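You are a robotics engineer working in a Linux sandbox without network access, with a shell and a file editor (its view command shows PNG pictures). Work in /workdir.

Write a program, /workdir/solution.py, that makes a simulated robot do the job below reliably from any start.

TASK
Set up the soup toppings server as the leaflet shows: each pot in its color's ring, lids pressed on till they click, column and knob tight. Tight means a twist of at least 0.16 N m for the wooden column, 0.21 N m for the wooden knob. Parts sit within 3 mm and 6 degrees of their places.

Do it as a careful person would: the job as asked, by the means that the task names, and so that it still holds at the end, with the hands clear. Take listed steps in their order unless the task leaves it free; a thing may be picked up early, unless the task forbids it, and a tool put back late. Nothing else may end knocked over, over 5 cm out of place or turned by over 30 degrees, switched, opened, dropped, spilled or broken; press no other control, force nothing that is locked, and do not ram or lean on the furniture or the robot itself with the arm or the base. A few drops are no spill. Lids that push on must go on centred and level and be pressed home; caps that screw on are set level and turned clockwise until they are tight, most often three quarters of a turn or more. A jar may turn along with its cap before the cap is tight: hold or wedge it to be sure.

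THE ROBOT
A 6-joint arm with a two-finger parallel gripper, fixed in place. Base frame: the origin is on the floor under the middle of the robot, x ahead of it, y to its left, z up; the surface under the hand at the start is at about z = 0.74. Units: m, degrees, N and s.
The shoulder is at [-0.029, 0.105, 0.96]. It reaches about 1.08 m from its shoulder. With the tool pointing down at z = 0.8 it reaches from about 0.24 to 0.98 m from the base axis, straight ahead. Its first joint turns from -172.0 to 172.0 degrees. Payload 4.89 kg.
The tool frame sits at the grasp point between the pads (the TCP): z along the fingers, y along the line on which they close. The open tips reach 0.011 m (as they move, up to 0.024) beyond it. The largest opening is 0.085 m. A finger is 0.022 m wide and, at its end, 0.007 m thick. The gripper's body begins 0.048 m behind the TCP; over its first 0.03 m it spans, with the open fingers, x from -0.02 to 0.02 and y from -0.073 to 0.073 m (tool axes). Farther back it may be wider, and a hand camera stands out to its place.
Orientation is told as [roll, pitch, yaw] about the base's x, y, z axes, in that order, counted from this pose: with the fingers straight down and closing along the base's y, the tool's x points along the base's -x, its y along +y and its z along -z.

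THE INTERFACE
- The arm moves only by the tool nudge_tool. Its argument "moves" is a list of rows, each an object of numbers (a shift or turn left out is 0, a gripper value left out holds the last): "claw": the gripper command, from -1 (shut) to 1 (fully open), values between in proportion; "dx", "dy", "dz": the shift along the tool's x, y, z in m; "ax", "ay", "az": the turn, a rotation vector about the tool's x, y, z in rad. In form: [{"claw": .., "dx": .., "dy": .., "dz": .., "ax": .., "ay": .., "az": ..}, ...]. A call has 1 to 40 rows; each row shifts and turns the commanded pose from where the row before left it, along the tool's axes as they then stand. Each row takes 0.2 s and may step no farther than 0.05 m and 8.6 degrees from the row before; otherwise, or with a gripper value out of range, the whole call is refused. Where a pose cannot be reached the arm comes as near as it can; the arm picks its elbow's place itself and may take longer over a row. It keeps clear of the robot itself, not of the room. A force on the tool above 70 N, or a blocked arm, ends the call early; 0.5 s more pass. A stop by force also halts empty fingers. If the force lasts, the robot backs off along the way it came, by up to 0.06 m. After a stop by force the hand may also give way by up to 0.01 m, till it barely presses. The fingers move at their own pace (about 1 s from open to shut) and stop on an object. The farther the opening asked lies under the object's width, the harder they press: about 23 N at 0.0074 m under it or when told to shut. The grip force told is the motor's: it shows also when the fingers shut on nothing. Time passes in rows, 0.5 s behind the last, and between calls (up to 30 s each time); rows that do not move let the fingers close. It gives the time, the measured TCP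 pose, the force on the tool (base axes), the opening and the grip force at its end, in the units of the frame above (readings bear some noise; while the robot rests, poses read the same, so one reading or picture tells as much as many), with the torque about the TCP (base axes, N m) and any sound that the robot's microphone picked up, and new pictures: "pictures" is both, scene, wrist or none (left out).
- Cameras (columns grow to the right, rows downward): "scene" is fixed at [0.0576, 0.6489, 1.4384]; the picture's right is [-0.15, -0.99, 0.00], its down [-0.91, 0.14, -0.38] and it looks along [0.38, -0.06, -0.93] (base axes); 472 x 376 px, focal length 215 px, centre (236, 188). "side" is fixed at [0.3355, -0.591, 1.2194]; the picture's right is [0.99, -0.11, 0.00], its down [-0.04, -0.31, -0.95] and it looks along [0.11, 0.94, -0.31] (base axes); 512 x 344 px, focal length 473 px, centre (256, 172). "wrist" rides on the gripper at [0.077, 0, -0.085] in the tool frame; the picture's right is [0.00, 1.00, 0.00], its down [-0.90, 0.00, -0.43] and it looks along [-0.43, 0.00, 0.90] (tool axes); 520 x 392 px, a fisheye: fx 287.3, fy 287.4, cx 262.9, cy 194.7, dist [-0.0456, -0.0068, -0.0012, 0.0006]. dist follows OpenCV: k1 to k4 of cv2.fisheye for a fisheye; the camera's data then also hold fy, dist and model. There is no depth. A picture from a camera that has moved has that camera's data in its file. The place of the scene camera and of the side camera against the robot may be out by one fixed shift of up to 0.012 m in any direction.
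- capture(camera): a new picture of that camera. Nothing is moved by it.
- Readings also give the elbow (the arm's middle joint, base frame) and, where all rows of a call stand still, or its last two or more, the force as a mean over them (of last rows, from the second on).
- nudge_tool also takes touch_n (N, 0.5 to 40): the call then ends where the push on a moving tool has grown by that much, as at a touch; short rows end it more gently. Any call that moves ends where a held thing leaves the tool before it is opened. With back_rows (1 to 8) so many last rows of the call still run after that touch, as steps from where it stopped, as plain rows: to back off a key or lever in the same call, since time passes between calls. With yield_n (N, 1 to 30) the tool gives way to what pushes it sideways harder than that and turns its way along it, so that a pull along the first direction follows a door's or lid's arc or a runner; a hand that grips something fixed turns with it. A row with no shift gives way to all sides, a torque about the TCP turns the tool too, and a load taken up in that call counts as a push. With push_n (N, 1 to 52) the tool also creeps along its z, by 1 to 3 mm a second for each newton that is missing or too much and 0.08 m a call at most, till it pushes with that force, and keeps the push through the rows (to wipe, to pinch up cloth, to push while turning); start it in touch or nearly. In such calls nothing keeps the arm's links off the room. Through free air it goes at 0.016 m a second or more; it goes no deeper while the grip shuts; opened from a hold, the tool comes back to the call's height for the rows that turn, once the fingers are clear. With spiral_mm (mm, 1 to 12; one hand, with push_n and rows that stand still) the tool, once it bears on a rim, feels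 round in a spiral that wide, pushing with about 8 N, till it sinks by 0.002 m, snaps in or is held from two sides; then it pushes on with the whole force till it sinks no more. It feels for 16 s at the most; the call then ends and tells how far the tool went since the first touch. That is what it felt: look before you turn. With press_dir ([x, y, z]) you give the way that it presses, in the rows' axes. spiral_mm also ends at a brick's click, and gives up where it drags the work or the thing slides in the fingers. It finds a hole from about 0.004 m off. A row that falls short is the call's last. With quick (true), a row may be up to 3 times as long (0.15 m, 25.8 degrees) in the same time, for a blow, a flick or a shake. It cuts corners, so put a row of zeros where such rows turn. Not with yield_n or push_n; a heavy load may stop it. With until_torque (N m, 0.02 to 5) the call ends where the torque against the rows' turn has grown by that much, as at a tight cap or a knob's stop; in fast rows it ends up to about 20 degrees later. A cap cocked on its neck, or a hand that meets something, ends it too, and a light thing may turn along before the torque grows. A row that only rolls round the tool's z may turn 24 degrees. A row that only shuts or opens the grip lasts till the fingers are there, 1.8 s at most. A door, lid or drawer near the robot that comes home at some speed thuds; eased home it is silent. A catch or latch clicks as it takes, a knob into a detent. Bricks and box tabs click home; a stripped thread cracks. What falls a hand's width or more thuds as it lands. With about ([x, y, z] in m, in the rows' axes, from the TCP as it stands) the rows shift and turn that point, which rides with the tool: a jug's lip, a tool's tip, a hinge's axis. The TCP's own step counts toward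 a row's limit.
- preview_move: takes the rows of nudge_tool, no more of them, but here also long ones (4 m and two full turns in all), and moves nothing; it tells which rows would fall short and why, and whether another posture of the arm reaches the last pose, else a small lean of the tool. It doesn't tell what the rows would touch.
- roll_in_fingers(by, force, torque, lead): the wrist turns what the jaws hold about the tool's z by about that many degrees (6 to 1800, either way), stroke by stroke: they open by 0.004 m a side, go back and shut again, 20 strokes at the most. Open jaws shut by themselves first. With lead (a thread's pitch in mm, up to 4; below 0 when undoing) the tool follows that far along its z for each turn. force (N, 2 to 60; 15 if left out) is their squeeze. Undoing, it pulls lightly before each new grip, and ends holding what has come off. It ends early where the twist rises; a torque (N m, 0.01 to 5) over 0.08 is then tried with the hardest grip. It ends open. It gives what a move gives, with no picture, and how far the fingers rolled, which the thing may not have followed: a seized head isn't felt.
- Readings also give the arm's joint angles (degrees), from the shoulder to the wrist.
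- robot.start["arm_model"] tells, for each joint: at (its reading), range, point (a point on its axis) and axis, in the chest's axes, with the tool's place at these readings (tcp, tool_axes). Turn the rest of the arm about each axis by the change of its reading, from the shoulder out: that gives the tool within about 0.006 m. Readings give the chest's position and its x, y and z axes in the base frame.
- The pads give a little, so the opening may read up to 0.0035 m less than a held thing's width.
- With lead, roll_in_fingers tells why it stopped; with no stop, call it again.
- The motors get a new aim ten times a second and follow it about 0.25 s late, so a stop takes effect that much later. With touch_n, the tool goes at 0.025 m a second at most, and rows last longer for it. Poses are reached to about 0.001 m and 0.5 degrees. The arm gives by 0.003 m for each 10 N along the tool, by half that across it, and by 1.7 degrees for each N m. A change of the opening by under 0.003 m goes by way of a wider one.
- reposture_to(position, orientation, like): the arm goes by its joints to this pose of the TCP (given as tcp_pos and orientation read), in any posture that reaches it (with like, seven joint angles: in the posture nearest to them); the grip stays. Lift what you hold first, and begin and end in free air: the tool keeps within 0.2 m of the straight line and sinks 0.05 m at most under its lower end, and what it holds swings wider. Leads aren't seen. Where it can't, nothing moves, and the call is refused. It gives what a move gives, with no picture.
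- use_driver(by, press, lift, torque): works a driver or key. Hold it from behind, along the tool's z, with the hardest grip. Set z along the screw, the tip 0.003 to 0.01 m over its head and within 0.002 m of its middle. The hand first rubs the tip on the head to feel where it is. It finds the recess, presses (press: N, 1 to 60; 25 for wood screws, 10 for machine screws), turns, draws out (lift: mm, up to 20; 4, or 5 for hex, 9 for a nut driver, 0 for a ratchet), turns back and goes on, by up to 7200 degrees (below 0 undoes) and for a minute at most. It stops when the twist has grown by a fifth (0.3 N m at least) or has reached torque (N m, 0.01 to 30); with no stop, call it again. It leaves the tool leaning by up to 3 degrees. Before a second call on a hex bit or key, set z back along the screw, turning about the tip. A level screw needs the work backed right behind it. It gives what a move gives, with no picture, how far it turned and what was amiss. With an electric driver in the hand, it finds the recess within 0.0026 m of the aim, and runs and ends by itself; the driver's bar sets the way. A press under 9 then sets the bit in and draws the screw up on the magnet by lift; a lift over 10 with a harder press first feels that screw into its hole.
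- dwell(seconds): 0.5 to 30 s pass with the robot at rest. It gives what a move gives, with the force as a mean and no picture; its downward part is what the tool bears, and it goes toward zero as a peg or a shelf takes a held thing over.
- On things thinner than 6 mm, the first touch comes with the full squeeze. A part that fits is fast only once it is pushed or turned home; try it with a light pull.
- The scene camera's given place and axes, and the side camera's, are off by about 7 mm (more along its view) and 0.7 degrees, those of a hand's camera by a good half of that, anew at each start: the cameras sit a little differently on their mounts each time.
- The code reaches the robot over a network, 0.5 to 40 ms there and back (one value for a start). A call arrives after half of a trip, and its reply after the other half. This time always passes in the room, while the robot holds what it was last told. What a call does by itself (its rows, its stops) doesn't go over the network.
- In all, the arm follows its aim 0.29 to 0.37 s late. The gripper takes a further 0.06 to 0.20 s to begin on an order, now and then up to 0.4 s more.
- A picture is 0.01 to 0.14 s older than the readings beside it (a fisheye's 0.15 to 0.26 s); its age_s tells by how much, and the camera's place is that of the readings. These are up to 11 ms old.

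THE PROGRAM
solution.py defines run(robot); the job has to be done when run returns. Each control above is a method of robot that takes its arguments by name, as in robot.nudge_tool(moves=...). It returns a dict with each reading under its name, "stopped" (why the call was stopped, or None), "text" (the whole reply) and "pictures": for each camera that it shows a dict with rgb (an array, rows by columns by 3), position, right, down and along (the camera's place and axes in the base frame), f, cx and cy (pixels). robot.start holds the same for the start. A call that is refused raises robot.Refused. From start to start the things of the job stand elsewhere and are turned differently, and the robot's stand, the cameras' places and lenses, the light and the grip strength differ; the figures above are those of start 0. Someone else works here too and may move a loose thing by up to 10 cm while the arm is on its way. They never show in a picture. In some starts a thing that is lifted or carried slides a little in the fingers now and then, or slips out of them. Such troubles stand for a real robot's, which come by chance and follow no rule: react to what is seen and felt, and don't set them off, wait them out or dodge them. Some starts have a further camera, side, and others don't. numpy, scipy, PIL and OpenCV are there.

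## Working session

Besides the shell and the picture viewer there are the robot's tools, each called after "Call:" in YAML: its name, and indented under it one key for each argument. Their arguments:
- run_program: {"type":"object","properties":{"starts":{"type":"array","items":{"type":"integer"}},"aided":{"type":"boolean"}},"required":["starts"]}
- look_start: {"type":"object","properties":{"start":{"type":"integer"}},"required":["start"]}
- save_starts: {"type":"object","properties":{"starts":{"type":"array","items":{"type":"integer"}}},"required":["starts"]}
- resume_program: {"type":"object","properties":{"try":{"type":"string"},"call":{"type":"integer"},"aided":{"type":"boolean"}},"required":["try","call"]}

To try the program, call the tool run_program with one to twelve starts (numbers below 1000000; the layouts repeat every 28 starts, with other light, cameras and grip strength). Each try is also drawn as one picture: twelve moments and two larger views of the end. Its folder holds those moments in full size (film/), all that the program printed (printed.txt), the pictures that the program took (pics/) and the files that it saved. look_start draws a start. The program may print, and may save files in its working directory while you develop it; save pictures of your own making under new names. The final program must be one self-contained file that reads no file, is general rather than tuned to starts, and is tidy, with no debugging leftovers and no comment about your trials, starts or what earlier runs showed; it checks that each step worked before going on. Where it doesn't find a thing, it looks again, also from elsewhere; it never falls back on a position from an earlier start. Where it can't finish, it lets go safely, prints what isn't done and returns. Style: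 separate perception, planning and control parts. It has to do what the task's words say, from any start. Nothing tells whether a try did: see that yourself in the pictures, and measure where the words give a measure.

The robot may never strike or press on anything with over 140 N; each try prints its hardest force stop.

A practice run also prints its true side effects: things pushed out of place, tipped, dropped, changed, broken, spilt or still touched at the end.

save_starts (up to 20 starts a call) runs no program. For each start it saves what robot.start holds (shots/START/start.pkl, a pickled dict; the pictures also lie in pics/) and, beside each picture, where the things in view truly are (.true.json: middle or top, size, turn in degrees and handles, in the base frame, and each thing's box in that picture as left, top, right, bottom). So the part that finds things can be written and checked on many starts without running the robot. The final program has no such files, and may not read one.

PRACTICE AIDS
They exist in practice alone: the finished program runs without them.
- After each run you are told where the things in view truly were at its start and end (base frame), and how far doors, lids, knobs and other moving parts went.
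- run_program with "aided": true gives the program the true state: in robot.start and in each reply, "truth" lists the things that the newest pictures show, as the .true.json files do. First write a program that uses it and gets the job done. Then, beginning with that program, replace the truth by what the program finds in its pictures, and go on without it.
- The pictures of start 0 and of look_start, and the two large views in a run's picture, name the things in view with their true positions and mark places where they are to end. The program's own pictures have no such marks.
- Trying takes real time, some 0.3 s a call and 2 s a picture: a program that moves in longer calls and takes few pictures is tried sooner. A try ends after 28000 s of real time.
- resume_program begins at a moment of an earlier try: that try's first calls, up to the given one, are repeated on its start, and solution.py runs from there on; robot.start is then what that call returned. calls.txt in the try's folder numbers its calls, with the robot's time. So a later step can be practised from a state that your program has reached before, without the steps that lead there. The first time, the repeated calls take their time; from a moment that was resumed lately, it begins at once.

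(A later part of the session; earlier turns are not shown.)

```bash
cd /workdir; cat src/h_planner.py src/g_kinematics.py
```

```text
# ======================================================================================
# Planning: grips, view points and routes
# ======================================================================================

FULL_OPENING = 0.085
PAD_WIDTH = 0.022
WRIST_RADIUS = 0.065
HAND_CAMERA = np.array([0.077, 0.0, -0.085])
CLEAR_SIGHT = unit([-0.30, 0.0, 0.95])      # the hand camera's line of sight that the fingers hide least
STANDOFF = 0.07                             # a grip is approached, and left, from this far along the tool
LIFT = 0.035                                # a part is first lifted straight up by this much
HOVER = 0.025                               # and is looked at this far over where it goes in
PITCHES = np.array([0, 8, -8, 16, -16, 24, -24, 32, -32, 40, -40, 50, -50])
LYING_PITCHES = np.array([32, -32, 40, -40, 48, -48, 56, -56, 64, -64, 72, -72, 80])
YAWS = np.arange(0, 360, 10)
TURNS = np.array([turn("z", yaw) for yaw in YAWS])


@dataclasses.dataclass
class Handling:
    """How a kind of part is held and set in its place."""
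    width: float          # between the pads
    tips: float           # the fingertips' height over the part's foot
    entry: float          # how far over its seat the part meets its ring, rim, stud or socket
    play: float = 0.001   # how far off the middle it still goes in
    thread: float = 0.0   # how far over its seat its thread stops it
    tight: float = 0.0    # the twist (N m) at which it is tight
    spare: tuple = (0.014, 0.007)   # by how much the fingers may be wider than the part on their way to it

    @property
    def release(self):
        return self.width + 0.007


HANDLING = {
    "pot": Handling(0.050, 0.027, 0.010),
    "lid": Handling(0.0586, 0.0015, 0.0078),
    "column": Handling(0.024, 0.076, 0.010, thread=0.004, tight=0.16),
    "dish": Handling(0.005, 0.0105, 0.016, spare=(0.011,)),
    "knob": Handling(0.028, 0.025, 0.012, thread=0.007, tight=0.21),
    "spoon": Handling(0.009, 0.058, 0.028, play=0.0022, spare=(0.023,)),
}


@dataclasses.dataclass
class Grip:
    tool: np.ndarray      # the tool's pose in the part's frame
    opening: float        # on the way to the part
    turn: np.ndarray      # how the part will be turned on its seat
    cost: float


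def side_grip(kind, pitch, tips, lying=False):
    """The tool's pose in the part's frame with the pads on both sides of the part, leaning by pitch from its axis."""
    width, side = HANDLING[kind].width, np.sign(pitch)
    back = shift(z=-fingertip_reach(width))
    if lying:
        # The pads' lower corner reaches past the part's axis, but not down to the table.
        past = min(width / 2 - 0.0015, 0.008)
        return tool_pose((-side * past, 0, tips + 0.006), 0, pitch) @ shift(-side * PAD_WIDTH / 2) @ back
    if kind == "spoon":
        return tool_pose(tips * UP, 0, pitch) @ back
    # Leaning pads meet a broad part near their lower corner.
    tips += 0.004 * abs(np.sin(np.radians(pitch)))
    return tool_pose(tips * UP, 0, pitch) @ shift(side * 0.007 * min(abs(pitch) / 15, 1)) @ back


def grip_table(takes, leaves):
    """Each style of grip at every yaw: the tool's poses in the part's frame and in the frame of its next place."""
    return TURNS @ np.array(takes)[:, None], TURNS @ np.array(leaves)[:, None]


@functools.cache
def standing_grips(kind, lying=False):
    """Grips that take the part as it stands or lies, and stand it upright."""
    handling = HANDLING[kind]
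    if kind == "dish":
        wall = shift(0, -0.038, handling.tips) @ POINTING_DOWN @ turn("x", -38)
        styles = [wall @ turn("z", flip) @ shift(z=-fingertip_reach(handling.width)) for flip in (0, 180)]
    else:
        styles = [side_grip(kind, pitch, handling.tips, lying) for pitch in (LYING_PITCHES if lying else PITCHES)]
    return grip_table(styles, styles)


@functools.cache
def overturning_grips(kind):
    """Grips that take an upside-down part low at its side, and set it on its edge past its tipping point
    or, if it is not flat, on its side."""
    shape, takes, leaves = SHAPES[kind], [], []
    tips = max(shape.height - HANDLING[kind].tips - 0.012, 0.0015)
    overturn = 110 if shape.height < shape.radius else 90
    for pitch in (54, 60, 66, 72):
        take, leave = shape.overturned @ side_grip(kind, pitch, tips), tool_pose((0, 0, 0), 0, pitch - overturn)
        hull = apply(leave @ inverse(take), shape.hull)
        takes.append(take)
        leaves.append(moved(leave, (shape.radius, 0, 0) - hull[np.argmin(hull[:, 2])]))
    return grip_table(takes, leaves)


@functools.cache
def laying_grips(kind):
    """Grips that take a long, lying part from above anywhere along its shaft, and lay it down again."""
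    shape = SHAPES[kind]
    takes = [side_grip(kind, 90, tips, lying=True) @ turn("z", flip)
             for tips in np.arange(0.014, shape.outline[2, 1], 0.012) for flip in (0, 180)]
    laid = shift(z=HANDLING[kind].width / 2) @ lying_stance(shape, 0) @ turn("z", 180)
    return grip_table(takes, laid @ takes)


def grips_for(part, purpose):
    """The grips with which to "seat" the part on the server, or to "stand" or "lay" it on a clearing; or None."""
    if part.upside_down:
        return overturning_grips(part.kind) if purpose == "stand" and part.kind != "dish" else None
    if purpose == "lay":
        return laying_grips(part.kind) if part.lying and not part.shape.stubby else None
    if purpose == "seat" and HANDLING[part.kind].tight:
        return None if part.lying else [poses[:1] for poses in standing_grips(part.kind)]
    return standing_grips(part.kind, part.lying)


@functools.cache
def hand_spheres(opening):
    """Spheres (x, y, z, radius) in the tool frame that outline the hand."""
    half, tip = opening / 2, fingertip_reach(opening)
    finger = [(x, half + y, tip - z, 0.0) for x in (-0.011, -0.004, 0.004, 0.011)
              for y, z in ((0, 0), (0.007, 0), (0.014, 0.007), (0.014, 0.017), (0.015, 0.027), (0, 0.013), (0, 0.026))]
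    knuckle = np.array([0, half + 0.0165, tip - 0.042, 0.0135])
    top = np.array([0, 0.0495 + 0.07 * opening, -0.065 - 0.3 * opening, 0.0135])
    finger += list(np.linspace(knuckle, top, 6)) + [(0, 0.4 * half + 0.008, -0.048, 0.019), (0, 0.035, -0.08, 0.028)]
    body = [(0, 0, -0.075, 0.028), (0, 0, -0.115, 0.043), (0, 0, -0.155, 0.048), (0, 0, -0.2, 0.055),
            (0.082, 0, -0.098, 0.024), (0.055, 0, -0.117, 0.022), (-0.042, 0, -0.097, 0.02), (-0.042, 0, -0.115, 0.02)]
    return np.concatenate([finger, np.array(finger) * (1, -1, 1, 1), body])


class Planner:
    """Chooses tool poses and ways that the arm reaches and that keep clear of the scene."""

    MARGIN = 0.015
    OVER_LOOSE_THINGS = 0.045

    def __init__(self, kinematics, scene):
        self.kinematics, self.scene = kinematics, scene

    def clearance(self, poses, opening, part=None, hold=None, floor=0.0):
        """For each pose, how near the hand comes to anything but the part; with hold, the part is in the hand."""
        poses = np.asarray(poses)
        spheres = hand_spheres(round(opening, 3))
        if hold is not None:
            spheres = np.r_[spheres, np.c_[apply(hold, part.shape.hull), np.zeros(len(part.shape.hull))]]
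        wrist = self.kinematics.wrist(poses)
        forearm = [wrist[2] + length * unit((self.kinematics.origin - wrist[2]) * (1, 1, 0)) for length in (0.08, 0.16)]
        hand = spheres[:, :3] @ poses[:, :3, :3].transpose(0, 2, 1) + poses[:, None, :3, 3]
        points = np.concatenate([hand, np.stack([*wrist, *forearm], axis=1)], axis=1)
        radii = np.r_[spheres[:, 3], [WRIST_RADIUS] * 5]
        height = (points[..., 2] - radii - np.where(radii > 0, BOARD, 0)).min(axis=1) - self.scene.table - floor
        # The table's height is known well, so the fingertips may come much nearer to it.
        gap = height if floor else height * 10
        gap = np.minimum(gap, (self.scene.leaflet_distance(points) - radii).min(axis=1))
        low_wrist = wrist[0][:, 2] < self.scene.table + 0.25
        for shape, where in self.scene.solids(part):
            reach = np.where(low_wrist, 0.45, 0.2) + shape.radius + shape.height
            near = np.linalg.norm(poses[:, :3, 3] - place_of(where), axis=1) < reach
            distances = shape.distance(apply(inverse(where), points[near])) - radii
            gap[near] = np.minimum(gap[near], distances.min(axis=1, initial=np.inf))
        return gap

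    def is_free(self, pose, opening):
        return self.kinematics.reaches(pose) and self.clearance([pose], opening, floor=0.03)[0] > self.MARGIN

    def _costs(self, tools, usable, part, openings, rise):
        """The cost of each tool pose at the part, with the way along the tool and straight up by rise."""
        tools, costs = tools.reshape(-1, 4, 4), np.full(usable.size, np.inf)
        ways = np.array([tools @ shift(z=-back) for back in (0, 0.012, 0.03, STANDOFF)])
        lifts = np.array([raised(tools, height) for height in (0, rise / 2, rise)])
        chosen = usable.ravel() & self.kinematics.reaches(np.r_[ways, lifts]).all(axis=0)
        if chosen.any():
            gaps = [self.clearance(poses[:, chosen].reshape(-1, 4, 4), opening, part).reshape(len(poses), -1)
                    for poses, opening in zip((ways, lifts), openings)]
            gap = np.concatenate(gaps).min(axis=0)
            lean = np.degrees(np.arccos(np.clip(-tools[chosen, 2, 2], -1, 1)))
            costs[chosen] = np.where(gap > 0.001, 8 * np.clip(1 - gap / 0.011, 0, 1) ** 2 + (lean / 20) ** 2, np.inf)
        return costs.reshape(usable.shape)

    def _pick_costs(self, part, tools):
        """The cost of taking the part with each of these grips, for each opening of the fingers."""
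        handling, picks = HANDLING[part.kind], part.pose @ tools
        usable = np.ones(tools.shape[:2], bool)
        if part.kind == "spoon":
            # Steep fingers must have the bowl flat between them.
            usable = (np.abs(tools[..., 2, 2]) < 0.87) | (YAWS % 180 == 0)
        if part.lying:
            hand = hand_spheres(round(handling.width + handling.spare[-1], 3))
            usable &= (picks[..., 2, :3] @ hand[:, :3].T).min(axis=-1) + picks[..., 2, 3] > part.lowest
        costs = [self._costs(picks, usable, part, (handling.width + spare, handling.width), LIFT) + 1.5 * i
                 for i, spare in enumerate(handling.spare)]
        return np.array(costs) + (12 * np.abs(picks[..., 2, 1]) if part.kind != "dish" else 0)

    def choose_grip(self, part, seat, present, shunned=(), purpose="seat"):
        """The best grip that takes the part from where it is to the seat; None if there is none.

        shunned are the tool poses at which the fingers have failed to close on it.
        """
        handling, grips, on_server = HANDLING[part.kind], grips_for(part, purpose), purpose == "seat"
        if grips is None:
            return None
        tools, leaves = grips
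        picks, places, options = part.pose @ tools, seat @ leaves, self._pick_costs(part, tools)
        pick = options.min(axis=0) + np.abs(self.kinematics.roll(picks) - self.kinematics.roll(present)) / 300
        tips = (0, 0, fingertip_reach(handling.width), 1)
        for tool in shunned:
            near = np.linalg.norm((picks - tool) @ tips, axis=-1) < 0.02
            pick += 20 * (near & (np.abs(picks[..., :3, 1] @ tool[:3, 1]) > 0.85))
        place = self._costs(places, np.ones(pick.shape, bool), part, (handling.release, handling.width),
                            handling.entry + HOVER)
        if purpose == "lay":
            # It is to lie so that it can be stood up from there.
            laid = [dataclasses.replace(part, pose=pose) for pose in places[0] @ inverse(tools[0, 0])]
            place += [min(self._pick_costs(p, standing_grips(part.kind, True)[0]).min(), 50) for p in laid]
        if on_server and handling.tight:
            place += (self.kinematics.roll(places) + self.kinematics.roll_limit) / 100
        turned = YAWS[None, :] - YAWS[:, None]
        total = pick[:, :, None] + place[:, None, :]
        total += np.abs(self.kinematics.roll(picks)[:, :, None] - self.kinematics.roll(places)[:, None, :]) / 300
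        if on_server and part.kind == "pot":
            total += 2.5 * (turned != 0)
        if on_server and part.kind == "spoon":
            total += 3 * (turned != 0) + 7 * (turned % 180 != 0)
        style, i, j = np.unravel_index(np.argmin(total), total.shape)
        if not np.isfinite(total[style, i, j]):
            return None
        opening = handling.width + handling.spare[np.argmin(options[:, style, i])]
        return Grip(tools[style, i], opening, leaves[style, j] @ inverse(tools[style, i]), float(total[style, i, j]))

    def choose_turn(self, part, hold, place):
        """How the held part is best turned to be stood on the place; None if the hand cannot get there."""
        handling = HANDLING[part.kind]
        tools = (place @ TURNS @ inverse(hold))[None]
        costs = self._costs(tools, np.ones((1, len(YAWS)), bool), part, (handling.release, handling.width), HOVER)[0]
        return TURNS[np.argmin(costs)] if np.isfinite(costs).any() else None

    def roll_room(self, part, tool, angle):
        """By how much of the angle the hand can roll round the part from this pose, with its fingers open."""
        steps = np.linspace(0, angle, int(abs(angle) / 5) + 2)
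        poses = np.array([tool @ turn("z", step) for step in steps])
        fine = np.abs(self.kinematics.roll(tool) + steps) <= self.kinematics.roll_limit
        fine &= self.clearance(poses, HANDLING[part.kind].release, part) > 0.002
        return float(steps[max(np.cumprod(fine).sum() - 1, 0)])

    def choose_stroke(self, part, angle):
        """An upright tool pose on the part from which the hand rolls by as much of the angle as it can."""
        tools = part.pose @ standing_grips(part.kind)[0][0]
        tools = tools[self.kinematics.reaches(tools)]
        rooms = np.abs([self.roll_room(part, tool, angle) for tool in tools])
        gaps = self.clearance(tools, HANDLING[part.kind].release, part)
        return tools[np.argmax(rooms + 500 * np.minimum(gaps, 0.01))]

    def choose_clearing(self, part, purpose="stand"):
        """A free, level place within easy reach where a part can be set down; a spoon stands in an empty holder."""
        def room(pose):
            return min(flat_distance(place_of(pose), place_of(where)) - shape.radius
                       for shape, where in self.scene.solids(part) if where is not pose)

        def merit(pose):
            return min(room(pose), 0.12) - 0.3 * abs(flat_distance(place_of(pose), self.kinematics.origin) - 0.58)

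        places = self.scene.holders if (part.kind, purpose) == ("spoon", "stand") else self.scene.clearings
        size = part.shape.height / 2 if purpose == "lay" else part.shape.radius
        return max((pose for pose in places if room(pose) > size + 0.004), key=merit,
                   default=shift(*part.middle[:2], part.lowest))

    def viewpoint(self, point, yaw, distance, opening, pitch=0.0, roll=0.0):
        """A free tool pose from which the camera sees the point, as much like the wish as can be; or None."""
        changes = itertools.product((0, -15, 15, -30, 30, -50, 50), (0, -15, 15, -30), (0, 0.04, 0.08, 0.14))
        for aside, lean, farther in sorted(changes, key=lambda c: abs(c[0]) / 15 + abs(c[1]) / 10 + c[2] / 0.03):
            tool = tool_pose((0, 0, 0), yaw + aside, pitch + lean, roll)
            tool = moved(tool, point - apply(tool, HAND_CAMERA + (distance + farther) * CLEAR_SIGHT))
            if self.is_free(tool, opening):
                return tool
        return None

    def beside(self, tool, opening, present):
        """A free pose for a second look at what lies under the tool; or None."""
        poses = [tool @ shift(x, y, -back) for x, y in ((0, 0.07), (0, -0.07), (-0.05, 0), (0.06, 0))
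                 for back in (0.04, 0.08)]
        poses[:4] = sorted(poses[:4], key=lambda pose: round(flat_distance(place_of(pose), place_of(present)), 1))
        return next((pose for pose in poses if self.is_free(pose, opening)), None)

    def route(self, start, goal, opening, part=None, hold=None):
        """The corners of a clear way from start to goal, no higher than it must be; None if there is none."""
        kinematics = self.kinematics

        def least(a, b, floor=0.0):
            poses = kinematics.line(a, b, 0.012, 8.0)
            if (kinematics.spare(poses[1:-1]) < 0.004).any():
                return -np.inf
            return self.clearance(poses, opening, part, hold, floor).min()

        ends = np.minimum(self.clearance([start, goal], opening, part, hold), self.MARGIN) - 0.002
        if flat_distance(place_of(start), place_of(goal)) < 0.1 and least(start, goal) >= ends.min():
            return [goal]
        if least(start, goal, self.OVER_LOOSE_THINGS) >= 2 * self.MARGIN:
            return [goal]
        heights = max(start[2, 3], goal[2, 3]) + np.arange(0, 0.36, 0.02)
        for needed, height in itertools.product((ends, np.minimum(ends, 0.002)), heights):
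            first, last = (kinematics.drawn_in(raised(pose, height - pose[2, 3])) for pose in (start, goal))
            if least(start, first) < needed[0] or least(last, goal) < needed[1]:
                continue
            line = kinematics.line(first, last, 0.012, 8.0)
            for corners in ([first, last], [first, kinematics.drawn_in(line[len(line) // 2], 0.12), last]):
                if all(least(a, b, self.OVER_LOOSE_THINGS) >= self.MARGIN for a, b in zip(corners, corners[1:])):
                    return corners + [goal]
        return None


# ======================================================================================
# Planning: reach
# ======================================================================================

POINTING_DOWN = frame(axes=np.diag([-1.0, 1.0, -1.0]))


def tool_pose(position, yaw, pitch=0.0, roll=0.0):
    """A tool pose that points down, then leans about its own y (pitch) and x (roll).

    With pitch 0 the hand camera stands behind the TCP and looks along the yaw.
    """
    return frame(position) @ turn("z", yaw) @ POINTING_DOWN @ turn("y", pitch) @ turn("x", roll)


class Kinematics:
    """The arm's build, taken from the robot's own model. The methods take one pose or an array of them."""

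    def __init__(self, start):
        model = start["arm_model"]
        chest = frame(start["chest position"], np.array(start["chest axes"]).T)
        points, axes = apply(chest, model["point"]), np.array(model["axis"]) @ chest[:3, :3].T
        across = axes[1]
        self.origin = np.r_[points[0, :2], points[1, 2]]
        self.length = sum(np.linalg.norm(np.cross(points[b] - points[a], across)) for a, b in ((1, 3), (3, 4)))
        self.offset = (points[5] - self.origin) @ across
        self.side = (points[5] - points[4]) @ across
        self.link = abs((points[6] - points[5]) @ axes[5])
        self.hand = (apply(chest, model["tcp"]) - points[5]) @ axes[6]
        self.roll_limit = min(np.abs(model["range"][6])) - 8

    def wrist(self, poses):
        """The wrist's three joints, from the hand back to the forearm."""
        z = poses[..., :3, 2]
        centre = poses[..., :3, 3] - self.hand * z
        x, y, _ = np.moveaxis(centre - self.origin, -1, 0)
        pan = np.arctan2(y, x) - np.arcsin(self.offset / np.maximum(np.hypot(x, y), abs(self.offset)))
        across = np.stack([-np.sin(pan), np.cos(pan), 0 * pan], axis=-1)
        middle = centre - self.link * unit(np.cross(z, across))
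        return centre, middle, middle - self.side * across

    def roll(self, poses):
        """The last joint's angle."""
        centre, middle, _ = self.wrist(poses)
        x, y = (np.sum(poses[..., :3, i] * (centre - middle), axis=-1) for i in (0, 1))
        return np.degrees(np.arctan2(y, -x))

    def spare(self, poses):
        """How far the arm is from being stretched out or folded."""
        span = np.sqrt(np.sum((self.wrist(poses)[2] - self.origin) ** 2, axis=-1) - (self.offset - self.side) ** 2)
        return np.minimum(self.length - span, span - 0.2)

    def reaches(self, poses, spare=0.012):
        return (self.spare(poses) >= spare) & (np.abs(self.roll(poses)) <= self.roll_limit)

    def drawn_in(self, pose, by=0.0):
        """The pose drawn toward the robot by so much, and farther till it is within reach; the roll stays."""
        inward = unit((self.origin - place_of(pose)) * (1, 1, 0))
        poses = (moved(pose, (by + extra) * inward) for extra in np.arange(0, 0.3, 0.01))
        near = next((p for p in poses if self.spare(p) >= 0.012), pose)
        return near @ turn("z", wrap(self.roll(pose) - self.roll(near)))

    def line(self, a, b, step, twist):
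        """The poses from a to b in even steps, with the wrist rolling the way that its joint allows."""
        span, rolls = place_of(b) - place_of(a), (self.roll(a), self.roll(b))
        lean = Rotation.from_matrix(swing(a[:3, 2], b[:3, 2])).as_rotvec()
        count = int(np.ceil(max(np.linalg.norm(span) / step, 1)))
        count = max(count, int(np.hypot(rolls[1] - rolls[0], np.degrees(np.linalg.norm(lean))) / twist))
        while True:
            shares = np.linspace(0, 1, count + 1)[:, None]
            poses = np.tile(a, (count + 1, 1, 1))
            poses[:, :3, 3] += shares * span
            poses[:, :3, :3] = Rotation.from_rotvec(shares * lean).as_matrix() @ a[:3, :3]
            missing = np.radians(np.linspace(*rolls, count + 1) - self.roll(poses))
            poses[:, :3, :3] = poses[:, :3, :3] @ Rotation.from_rotvec(missing[:, None] * UP).as_matrix()
            turns = Rotation.from_matrix(poses[:, :3, :3])
            if np.degrees((turns[:-1].inv() * turns[1:]).magnitude().max()) <= twist:
                return poses
            count += 1
```

```bash
cd /workdir; cat src/i_control.py src/k_lookout.py src/f_fallen.py
```

```text
# ======================================================================================
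# Control
# ======================================================================================

class Trouble(Exception):
    """A step did not work."""


class Dropped(Trouble):
    """The held part has left the fingers."""


class Arm:
    """Moves the tool, and keeps the newest readings."""

    MAX_ROWS = 40

    def __init__(self, robot):
        self.robot = robot
        self.kinematics = Kinematics(robot.start)
        self.reading = robot.start
        self.mount = np.eye(4)
        self.sounds = ""
        self.carrying = False

    @property
    def pose(self):
        axes = Rotation.from_euler("xyz", self.reading["orientation"], degrees=True).as_matrix()
        return frame(self.reading["tcp_pos"], axes) @ POINTING_DOWN

    @property
    def opening(self):
        return self.reading["gripper_width"]

    @property
    def snapped(self):
        """Whether a lid has clicked since the sounds were last cleared."""
        return "snap" in self.sounds

    def call(self, name, **arguments):
        """Runs one control; returns why it was stopped, or None."""
        self.reading = getattr(self.robot, name)(**arguments)
        self.sounds += str(self.reading.get("heard") or "")
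        if self.carrying and "left the tool" in (self.reading["stopped"] or ""):
            raise Dropped("the part slipped out of the fingers")
        return self.reading["stopped"]

    def run_rows(self, rows, **options):
        for first in range(0, len(rows), self.MAX_ROWS):
            if self.call("nudge_tool", moves=rows[first:first + self.MAX_ROWS], **options):
                break
        return self.reading["stopped"]

    def move(self, *targets, step=0.045, twist=8.0, opening=None, rest=1, **options):
        """Goes from the measured pose through the targets, pausing at each."""
        rows = []
        for start, target in zip((self.pose, *targets), targets):
            poses = self.kinematics.line(start, target, step, twist)
            for change in np.linalg.inv(poses[:-1]) @ poses[1:]:
                values = np.r_[place_of(change), Rotation.from_matrix(change[:3, :3]).as_rotvec()]
                rows.append(dict(zip(("dx", "dy", "dz", "ax", "ay", "az"), map(float, values))))
            rows += [{} for _ in range(rest)]
        if opening is not None:
            rows[0]["claw"] = self.claw(opening)
        return self.run_rows(rows, **options)

    def slide(self, offset, step=0.002, **options):
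        """Shifts the tool along the base's axes, on top of whatever it presses with."""
        count = int(np.ceil(np.linalg.norm(offset) / step + 1e-9))
        row = dict(zip(("dx", "dy", "dz"), map(float, self.pose[:3, :3].T @ offset / count)))
        return self.run_rows([dict(row) for _ in range(count)], **options)

    def settle(self, target, point=(0, 0, 0), within=0.0004, **options):
        """Goes to the target, and corrects till a point of the tool stands over its place."""
        stopped = self.move(target, step=0.01, **options)
        for _ in range(6):
            error = apply(target, point) - apply(self.pose, point)
            if stopped or (np.hypot(*error[:2]) < within and abs(error[2]) < 0.001):
                break
            stopped = self.slide(0.6 * error, **options)
        return stopped

    def roll(self, angle, pace=23.0, **options):
        """Rolls the tool about its z, by up to pace degrees a row; a positive angle screws in."""
        count = int(np.ceil(abs(angle) / pace + 1e-9))
        return self.run_rows([{"az": float(np.radians(angle / count))} for _ in range(count)], **options)

    @staticmethod
    def claw(opening):
        return float(np.clip(2 * opening / FULL_OPENING - 1, -1, 1))

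    def set_opening(self, opening):
        self.run_rows([{"claw": self.claw(opening)}])
        return self.opening

    def force(self):
        """The mean force on the tool at rest."""
        self.call("dwell", seconds=0.8)
        return np.array(self.reading.get("mean force", self.reading["force"]), float)

    def twist(self, count):
        """The mean of so many readings of the torque against screwing in, the newest reading first."""
        values = [self.reading["ft_torque"][2]]
        while len(values) < count:
            self.call("dwell", seconds=0.5)
            values.append(self.reading["ft_torque"][2])
        return float(np.mean(values))

    def view(self):
        """The hand camera's picture, once the arm has come to rest."""
        self.run_rows([{}], pictures="wrist")
        return View(self.reading["pictures"]["wrist"], self.pose, self.opening, self.mount)


# ======================================================================================
# Task: looking round
# ======================================================================================

SURVEY_HEIGHT = 1.06
# Distance from the robot, and bearing from the server's.
SURVEY_STOPS = [(0.45, -14), (0.45, -44), (0.68, -46), (0.80, -32), (0.80, -15),
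                (0.80, 15), (0.80, 32), (0.68, 46), (0.45, 44), (0.45, 14)]
# Yaw from the server's bearing, pitch, roll and distance.
CALIBRATION_STOPS = [(-110, 10, 0, 0.29), (-50, 25, 0, 0.25), (0, -10, 0, 0.27), (0, 10, 20, 0.28),
                     (50, 25, 0, 0.30), (110, 10, -15, 0.26)]
SEARCH_STOPS = [(-120, -5, 0, 0.32), (-60, -8, 0, 0.32), (0, 15, 0, 0.36), (0, -12, 0, 0.32),
                (60, -8, 0, 0.32), (120, -5, 0, 0.32)]


class Lookout:
    """Takes the hand, with its camera, from place to place, and keeps the scene up to date."""

    def __init__(self, arm):
        self.arm = arm
        self.scene = Scene(shift(*arm.pose[:2, 3], TABLE_GUESS + SLAB_HEIGHT))
        self.planner = Planner(arm.kinematics, self.scene)
        self.held = self.hold = None    # the part in the hand, and its pose in the tool frame

    def note_hold(self, part=None, hold=None):
        self.held, self.hold, self.arm.carrying = part, hold, part is not None

    def bearing_of(self, point):
        return bearing(point - self.arm.kinematics.origin)

    def travel(self, goal, opening=None):
        """Goes to the goal by a clear way; the last leg starts afresh from the measured pose."""
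        widest = max(self.arm.opening, opening or 0.0)
        corners = self.planner.route(self.arm.pose, goal, widest, self.held, self.hold)
        if corners is None:
            raise Trouble("no clear way for the hand")
        corners = [pose for pose, before in zip(corners, [self.arm.pose] + corners)
                   if not np.allclose(pose, before, atol=1e-4)] or [goal]
        stopped = len(corners) > 1 and self.arm.move(*corners[:-1], opening=opening)
        if stopped or self.arm.move(goal, step=0.035, opening=opening):
            raise Trouble(f"the hand was stopped on its way: {self.arm.reading['stopped']}")
        if self.held and self.arm.opening < 0.35 * HANDLING[self.held.kind].width:
            raise Dropped("the fingers are empty")

    def look_from(self, pose, opening=None):
        self.travel(pose, opening)
        return self.arm.view()

    def look_at(self, point, stops):
        """Views of the point; each stop is a yaw from its bearing, a pitch, a roll and a distance."""
        opening, views = None if self.held else FULL_OPENING, []
        for yaw, pitch, roll, distance in stops:
            pose = self.planner.viewpoint(point, self.bearing_of(point) + yaw, distance, FULL_OPENING, pitch, roll)
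            if pose is not None:
                views.append(self.look_from(pose, opening))
        return views

    def high_pose(self, distance, direction, yaw=0.0, height=SURVEY_HEIGHT):
        xy = (self.arm.kinematics.origin + distance * heading(direction))[:2]
        return tool_pose((*xy, height), direction + yaw)

    def sweep(self, yaw=0.0, height=SURVEY_HEIGHT):
        """Views of the whole table."""
        middle = self.bearing_of(place_of(self.scene.server))
        poses = [self.high_pose(distance, middle + aside, yaw, height) for distance, aside in SURVEY_STOPS]
        return [self.look_from(pose, FULL_OPENING) for pose in poses if self.planner.is_free(pose, FULL_OPENING)]

    def sweeps(self):
        """Ever new sets of views of the table, lower than the first and from other sides."""
        for yaw, height in ((35, 0.96), (-35, 0.98), (0, 0.93)):
            yield self.sweep(yaw, height)

    def spot_server(self, guess):
        """The server's rough pose, sought from high up: first where it is guessed, then farther round."""
        for aside, distance in ((0, 0.5), (0, 0.62), (-30, 0.5), (30, 0.5), (60, 0.5), (-60, 0.5)):
            view = self.look_from(self.high_pose(distance, self.bearing_of(guess) + aside))
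            pose, score = find_server(view, self.scene.table)
            if score > 0.15:
                return pose
        raise Trouble("the server is not to be seen")

    def survey(self):
        """Finds the server, the leaflet and the parts, and fits the hand camera's mount."""
        arm, scene = self.arm, self.scene
        guess, _ = find_server(View(arm.robot.start["pictures"]["scene"]), TABLE_GUESS)
        arm.move(raised(arm.pose, max(SURVEY_HEIGHT - arm.pose[2, 3], 0)), opening=FULL_OPENING)
        scene.server = self.spot_server(place_of(arm.pose if guess is None else guess))
        views = self.sweep()
        facing = self.bearing_of(place_of(scene.server))
        scene.leaflet = find_leaflet(views, scene.server, facing)
        scene.server = fit_server(scene.server, showing(views, scene.server), ())
        views += self.look_at(place_of(scene.server), CALIBRATION_STOPS)
        scene.server, arm.mount = calibrate(scene.server, showing(views, scene.server))
        for view in views:
            view.mount = arm.mount
        scene.leaflet = find_leaflet(views, scene.server, facing)
        if not self.add_parts(views, COUNTS):
            self.add_parts(views + next(self.sweeps()), COUNTS)

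    def add_parts(self, views, kinds):
        """Looks in the views for the parts that are not yet known; returns whether all are known now."""
        scene = self.scene
        plan = Plan(place_of(scene.server), 0.72)
        for kind in kinds:
            missing = COUNTS[kind] - len(scene.all_of(kind))
            if missing:
                scene.parts += detect(kind, views, plan, scene, missing)
                if kind == "pot":
                    name_colours(scene)
        return all(len(scene.all_of(kind)) == COUNTS[kind] for kind in kinds)

    def need_all(self, kind):
        """Makes sure that all the parts of this kind are known."""
        if len(self.scene.all_of(kind)) < COUNTS[kind] and not any(self.add_parts(v, [kind]) for v in self.sweeps()):
            raise Trouble(f"a {kind} is not to be seen")

    def guesses(self, part, near):
        """Where a lost part may be: round the given place, then round the server, then on the whole table."""
        scene, server = self.scene, place_of(self.scene.server)
        for spot in [near, server][:1 + (flat_distance(near, server) > 0.05)]:
            views = self.look_at(np.r_[spot[:2], server[2]], SEARCH_STOPS)
            yield from whereabouts(part, views, Plan(spot, 0.28), scene)[:2]
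            yield from perches(part, views, spot, scene)[:3]
        for views in self.sweeps():
            yield from whereabouts(part, views, Plan(server, 0.72), scene)[:3]

    def search(self, part, near):
        """Finds a part anew that is not where it was."""
        for guess in self.guesses(part, near):
            part.pose, part.views, part.strayed = guess.pose, guess.views, True
            part.in_holder, part.perched = guess.in_holder, guess.perched
            if self.confirm(part, self.close_views(part)) and is_at_rest(part, self.scene, part):
                return
        raise Trouble(f"the {part.name} is not to be seen")

    def close_views(self, part):
        """Views of the part from close by; of one that has fallen, from all round."""
        if not (part.lying or part.perched):
            return self.look_at(part.middle, [(-45, -5, 0, 0.2), (30, -5, 0, 0.2)])
        lengthways = wrap(bearing(part.pose[:3, 2]) - self.bearing_of(part.middle), 180)
        yaws = sorted((wrap(lengthways + aside) for aside in (-40, 40, 180)), key=abs, reverse=True)
        return self.look_at(part.middle, [(yaw, -15, 0, 0.19) for yaw in yaws])

    def confirm(self, part, views):
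        """Whether close views show the part about where it is thought to be; if so, it is measured in them."""
        seen = examine(part, views, self.scene) if views else None
        if seen is None:
            return False
        part.pose, part.views, part.match = seen.pose, seen.views, seen.match
        if part.kind == "pot" and not part.lying:
            part.pose, _ = read_label(part, part.views, self.scene.solids(part))
        if part.kind != "spoon":
            return True
        if part.in_holder:
            pose, match = read_bowl(part, views, play=0.0009)
            part.pose = frame(place_of(part.pose), pose[:3, :3])
        else:
            part.pose, match = measure_fallen_spoon(part, views, self.scene.solids(part))
        print("INBOWL", round(match, 2))
        if match > BOWL_MATCH or (part.in_holder and self.check_spoon(part)):
            return True
        self.scene.vacate(part)
        return False

    def check_spoon(self, spoon):
        """Whether pictures show the bowl where the spoon stands; if so, its pose is turned as they show it."""
        edgeways = wrap(yaw_of(spoon.pose) - self.bearing_of(spoon.middle), 180)
        for stops in ([(edgeways, 17), (edgeways, -8)], [(-45, -5), (30, -5)], [(-15, -15), (70, 5)]):
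            views = self.look_at(apply(spoon.pose, BOWL.centre), [(yaw, pitch, 0, 0.17) for yaw, pitch in stops])
            pose, spoon.match = read_bowl(spoon, views, play=0.0027)
            print("BOWL", round(wrap(yaw_of(pose) - yaw_of(self.scene.server))), round(spoon.match, 2), np.round((place_of(pose) - place_of(spoon.pose)) * 1000, 1))
            if spoon.match > BOWL_MATCH:
                spoon.pose = frame(place_of(spoon.pose), pose[:3, :3])
                return True
        spoon.match = 0.0
        return False

    def check_server(self, view):
        """Whether the server is still where it was; if not, it is measured anew."""
        scene = self.scene

        def others():
            held = solids_of(self.held.body, self.arm.pose @ self.hold) if self.held else []
            return [solid for part in scene.parts if part.placed for solid in solids_of(part.body, part.pose)] + held

        if server_is_at(scene.server, view, others()):
            return True
        scene.move_server(self.spot_server(place_of(scene.server)))
        views = self.look_at(place_of(scene.server), [(-50, 10, 0, 0.36), (0, 0, 0, 0.34), (50, 10, 0, 0.36)])
        scene.move_server(fit_server(scene.server, views, others()))
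        return False


# ======================================================================================
# Perception: a part that has come down on or against other things
# ======================================================================================

class Landing:
    """A grid over the place where a part may have come down."""

    CELL = 0.003
    HALF = 0.18
    DEPTH = 0.2

    def __init__(self, centre, table):
        self.corner = np.r_[centre[:2] - self.HALF, table]
        self.size = (np.array([2 * self.HALF, 2 * self.HALF, self.DEPTH]) / self.CELL).astype(int)

    def cells_of(self, points):
        return np.round((points - self.corner) / self.CELL).astype(int)

    def relief(self, solids, border):
        """The height of the solids, or else of the table, over each cell and over a border of more cells."""
        heights = np.full(self.size[:2] + 2 * border, self.corner[2] + BOARD / 2, np.float32)
        points = np.concatenate([apply(pose, shape.skin(self.CELL / 2)) for shape, pose in solids])
        cells = self.cells_of(points)[:, :2] + border
        inside = ((cells >= 0) & (cells < heights.shape)).all(axis=1)
        np.maximum.at(heights, tuple(cells[inside].T), points[inside, 2])
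        return heights

    def rests(self, shape, solids):
        """The poses in which the shape can rest: turned a little any way, its middle would lie higher.

        They come as pairs: a stance with its middle at the origin, and the places for that middle.
        """
        border = int(np.hypot(shape.radius, shape.height / 2) / self.CELL) + 2
        heights, (rows, cols) = self.relief(solids, border), self.size[:2]
        step = 10 if shape.stubby else 6
        stances = np.array([[turn("z", yaw) @ turn("y", tilt) @ shift(z=-shape.height / 2)
                             for yaw in range(0, 360, step)] for tilt in range(0, 181, step)])
        levels = np.zeros(stances.shape[:2] + (rows, cols), np.float32)
        for index in np.ndindex(stances.shape[:2]):
            points = apply(stances[index], shape.skin(self.CELL))
            points = points[np.argsort(points[:, 2])]
            cells = np.trunc(points[:, :2] / self.CELL).astype(int) + border
            for k in np.unique(cells @ (2 * border, 1), return_index=True)[1]:
                i, j = cells[k]
                np.maximum(levels[index], heights[i:i + rows, j:j + cols] - np.float32(points[k, 2]), out=levels[index])
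        lowest = minimum_filter(levels, (3, 3, 1, 1), mode=("nearest", "wrap", "nearest", "nearest"))
        resting = levels < lowest + 0.0007
        resting[[0, -1], 1:] = False
        for index in np.ndindex(stances.shape[:2]):
            xy = self.corner[:2] + np.argwhere(resting[index]) * self.CELL
            yield stances[index], np.c_[xy, levels[index][resting[index]]]

    def volume(self, views, images):
        """For each cell of the space over the grid, the mean of the images' values in the views that show it."""
        points = self.corner + np.indices(self.size).transpose(1, 2, 3, 0) * self.CELL
        total = count = 0
        for view, image in zip(views, images):
            values, seen = np.moveaxis(view.sample(view.project(points), np.dstack([image, view.free])), -1, 0)
            total, count = total + values * seen, count + seen
        return total / (count + 0.5)

    def mean_at(self, volume, points):
        return volume[tuple(np.moveaxis(np.clip(self.cells_of(points), 0, self.size - 1), -1, 0))].mean(axis=-1)


def evenly(values, count):
    return values[np.linspace(0, len(values) - 1, count).astype(int)]


@functools.cache
def outlines(shape):
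    """The shape's visible edge points and tangents, as seen from its +x side, every ten degrees from above to below."""
    found = []
    for angle in range(0, 181, 10):
        eye = shape.height / 2 * UP + 0.3 * turn("y", angle)[:3, 2]
        points, tangents, outward = shape.edges(eye, 0.002)
        shown = ~shape.hides(points + 0.0005 * outward, eye)
        found.append((evenly(points[shown], 32), evenly(tangents[shown], 32)))
    return np.array(found)


def strange_edges(view, solids):
    """The picture's edge directions, blurred, without the edges of the known solids."""
    strange = view.free.copy()
    for x, y in np.round(view.project(visible_edges(solids, np.eye(4), view, spacing=0.001)[0])).astype(int):
        cv2.circle(strange, (x, y), 2, 0, -1)
    return cv2.GaussianBlur(edge_directions(np.log(view.image + 30), 0.03) * strange[..., None], (0, 0), 1.5)


def outline_votes(shape, middles, axes, view, edges):
    """For each place and axis of the shape, how much of its outline runs along the edges."""
    rays = unit(view.eye - middles)
    cosine = np.sum(rays * axes, axis=1)
    toward = unit(rays - cosine[:, None] * axes)
    turned = np.stack([toward, np.cross(axes, toward), axes], axis=1)
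    seen = outlines(shape)[np.round(np.degrees(np.arccos(np.clip(cosine, -1, 1))) / 10).astype(int)]
    points = middles[:, None] + (seen[:, 0] - shape.height / 2 * UP) @ turned
    pixels = view.project(points)
    x, y = np.moveaxis(unit(view.project(points + 1e-4 * seen[:, 1] @ turned) - pixels), -1, 0)
    straight, diagonal = np.moveaxis(view.sample(pixels, edges), -1, 0)
    return np.mean(straight * (y * y - x * x) - diagonal * 2 * x * y, axis=1)


def spot_fallen(part, views, centre, scene, count):
    """Rough poses in which the part can rest near the centre, and which suit the pictures; best first."""
    shape, others, landing = part.shape, scene.solids(part), Landing(centre, scene.table)
    colours = [tint(view.image, part.colour) if part.colour else LOOKS[part.kind].surface(view) for view in views]
    volume, skin = landing.volume(views, np.float32(colours)), evenly(shape.skin(landing.CELL), 23)
    rows = []
    for stance, middles in landing.rests(shape, others):
        colour = landing.mean_at(volume, middles[:, None] + apply(stance, skin))
        rows.append(np.c_[middles, np.tile(stance[:3, 2], (len(middles), 1)), colour][colour > 0.1])
    rows = np.concatenate(rows)
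    rows = rows[np.argsort(-rows[:, 6])[:200000]]
    middles, axes, score = rows[:, :3], rows[:, 3:6], np.zeros(len(rows))
    for view in views:
        edges = strange_edges(view, others)
        for first in range(0, len(rows), 5000):
            some = slice(first, first + 5000)
            score[some] += outline_votes(FLAT_SPOON if part.kind == "spoon" else shape, middles[some], axes[some], view, edges) * rows[some, 6]
    poses = []
    while len(poses) < count and score.max(initial=0) > 0:
        best = np.argmax(score)
        poses.append(along(middles[best], axes[best]) @ shift(z=-shape.height / 2))
        score[(np.linalg.norm(middles - middles[best], axis=1) < 0.01) & (axes @ axes[best] > 0.9)] = 0
    return poses


def is_at_rest(part, scene, without):
    """Whether the part, as measured, touches the table, a board or a known thing, and overlaps nothing."""
    def gaps(rise):
        skin = apply(raised(part.pose, rise), part.shape.skin(0.003))
        return np.min([shape.distance(apply(inverse(pose), skin)) for shape, pose in scene.solids(without)]
                      + [scene.leaflet_distance(skin)], axis=0)

    height = part.lowest - scene.table
    return (height > -0.007 and (height < BOARD + 0.007 or gaps(0).min() < 0.005)
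            and min(np.mean(gaps(rise) == 0) for rise in (0, 0.003)) < 0.08)


def perches(part, views, centre, scene):
    """The part as it may rest on or against the known things near the centre, the likeliest guess first."""
    others, found = scene.solids(part), []
    for pose in spot_fallen(part, views, centre, scene, 12):
        guess = Part(part.kind, pose, part.colour, strayed=True, perched=True)
        guess = measure(guess, best_views(guess, views, 6), others)
        print("PERCH", np.round(apply(pose, part.shape.height / 2 * UP), 3), round(tilt_of(pose)), np.round(guess.middle, 3), round(tilt_of(guess.pose)), round(guess.match, 2), is_at_rest(guess, scene, part))
        if guess.match > 0.85 * LOOKS[part.kind].match and is_at_rest(guess, scene, part):
            found.append(guess)
    return distinct(found)
```

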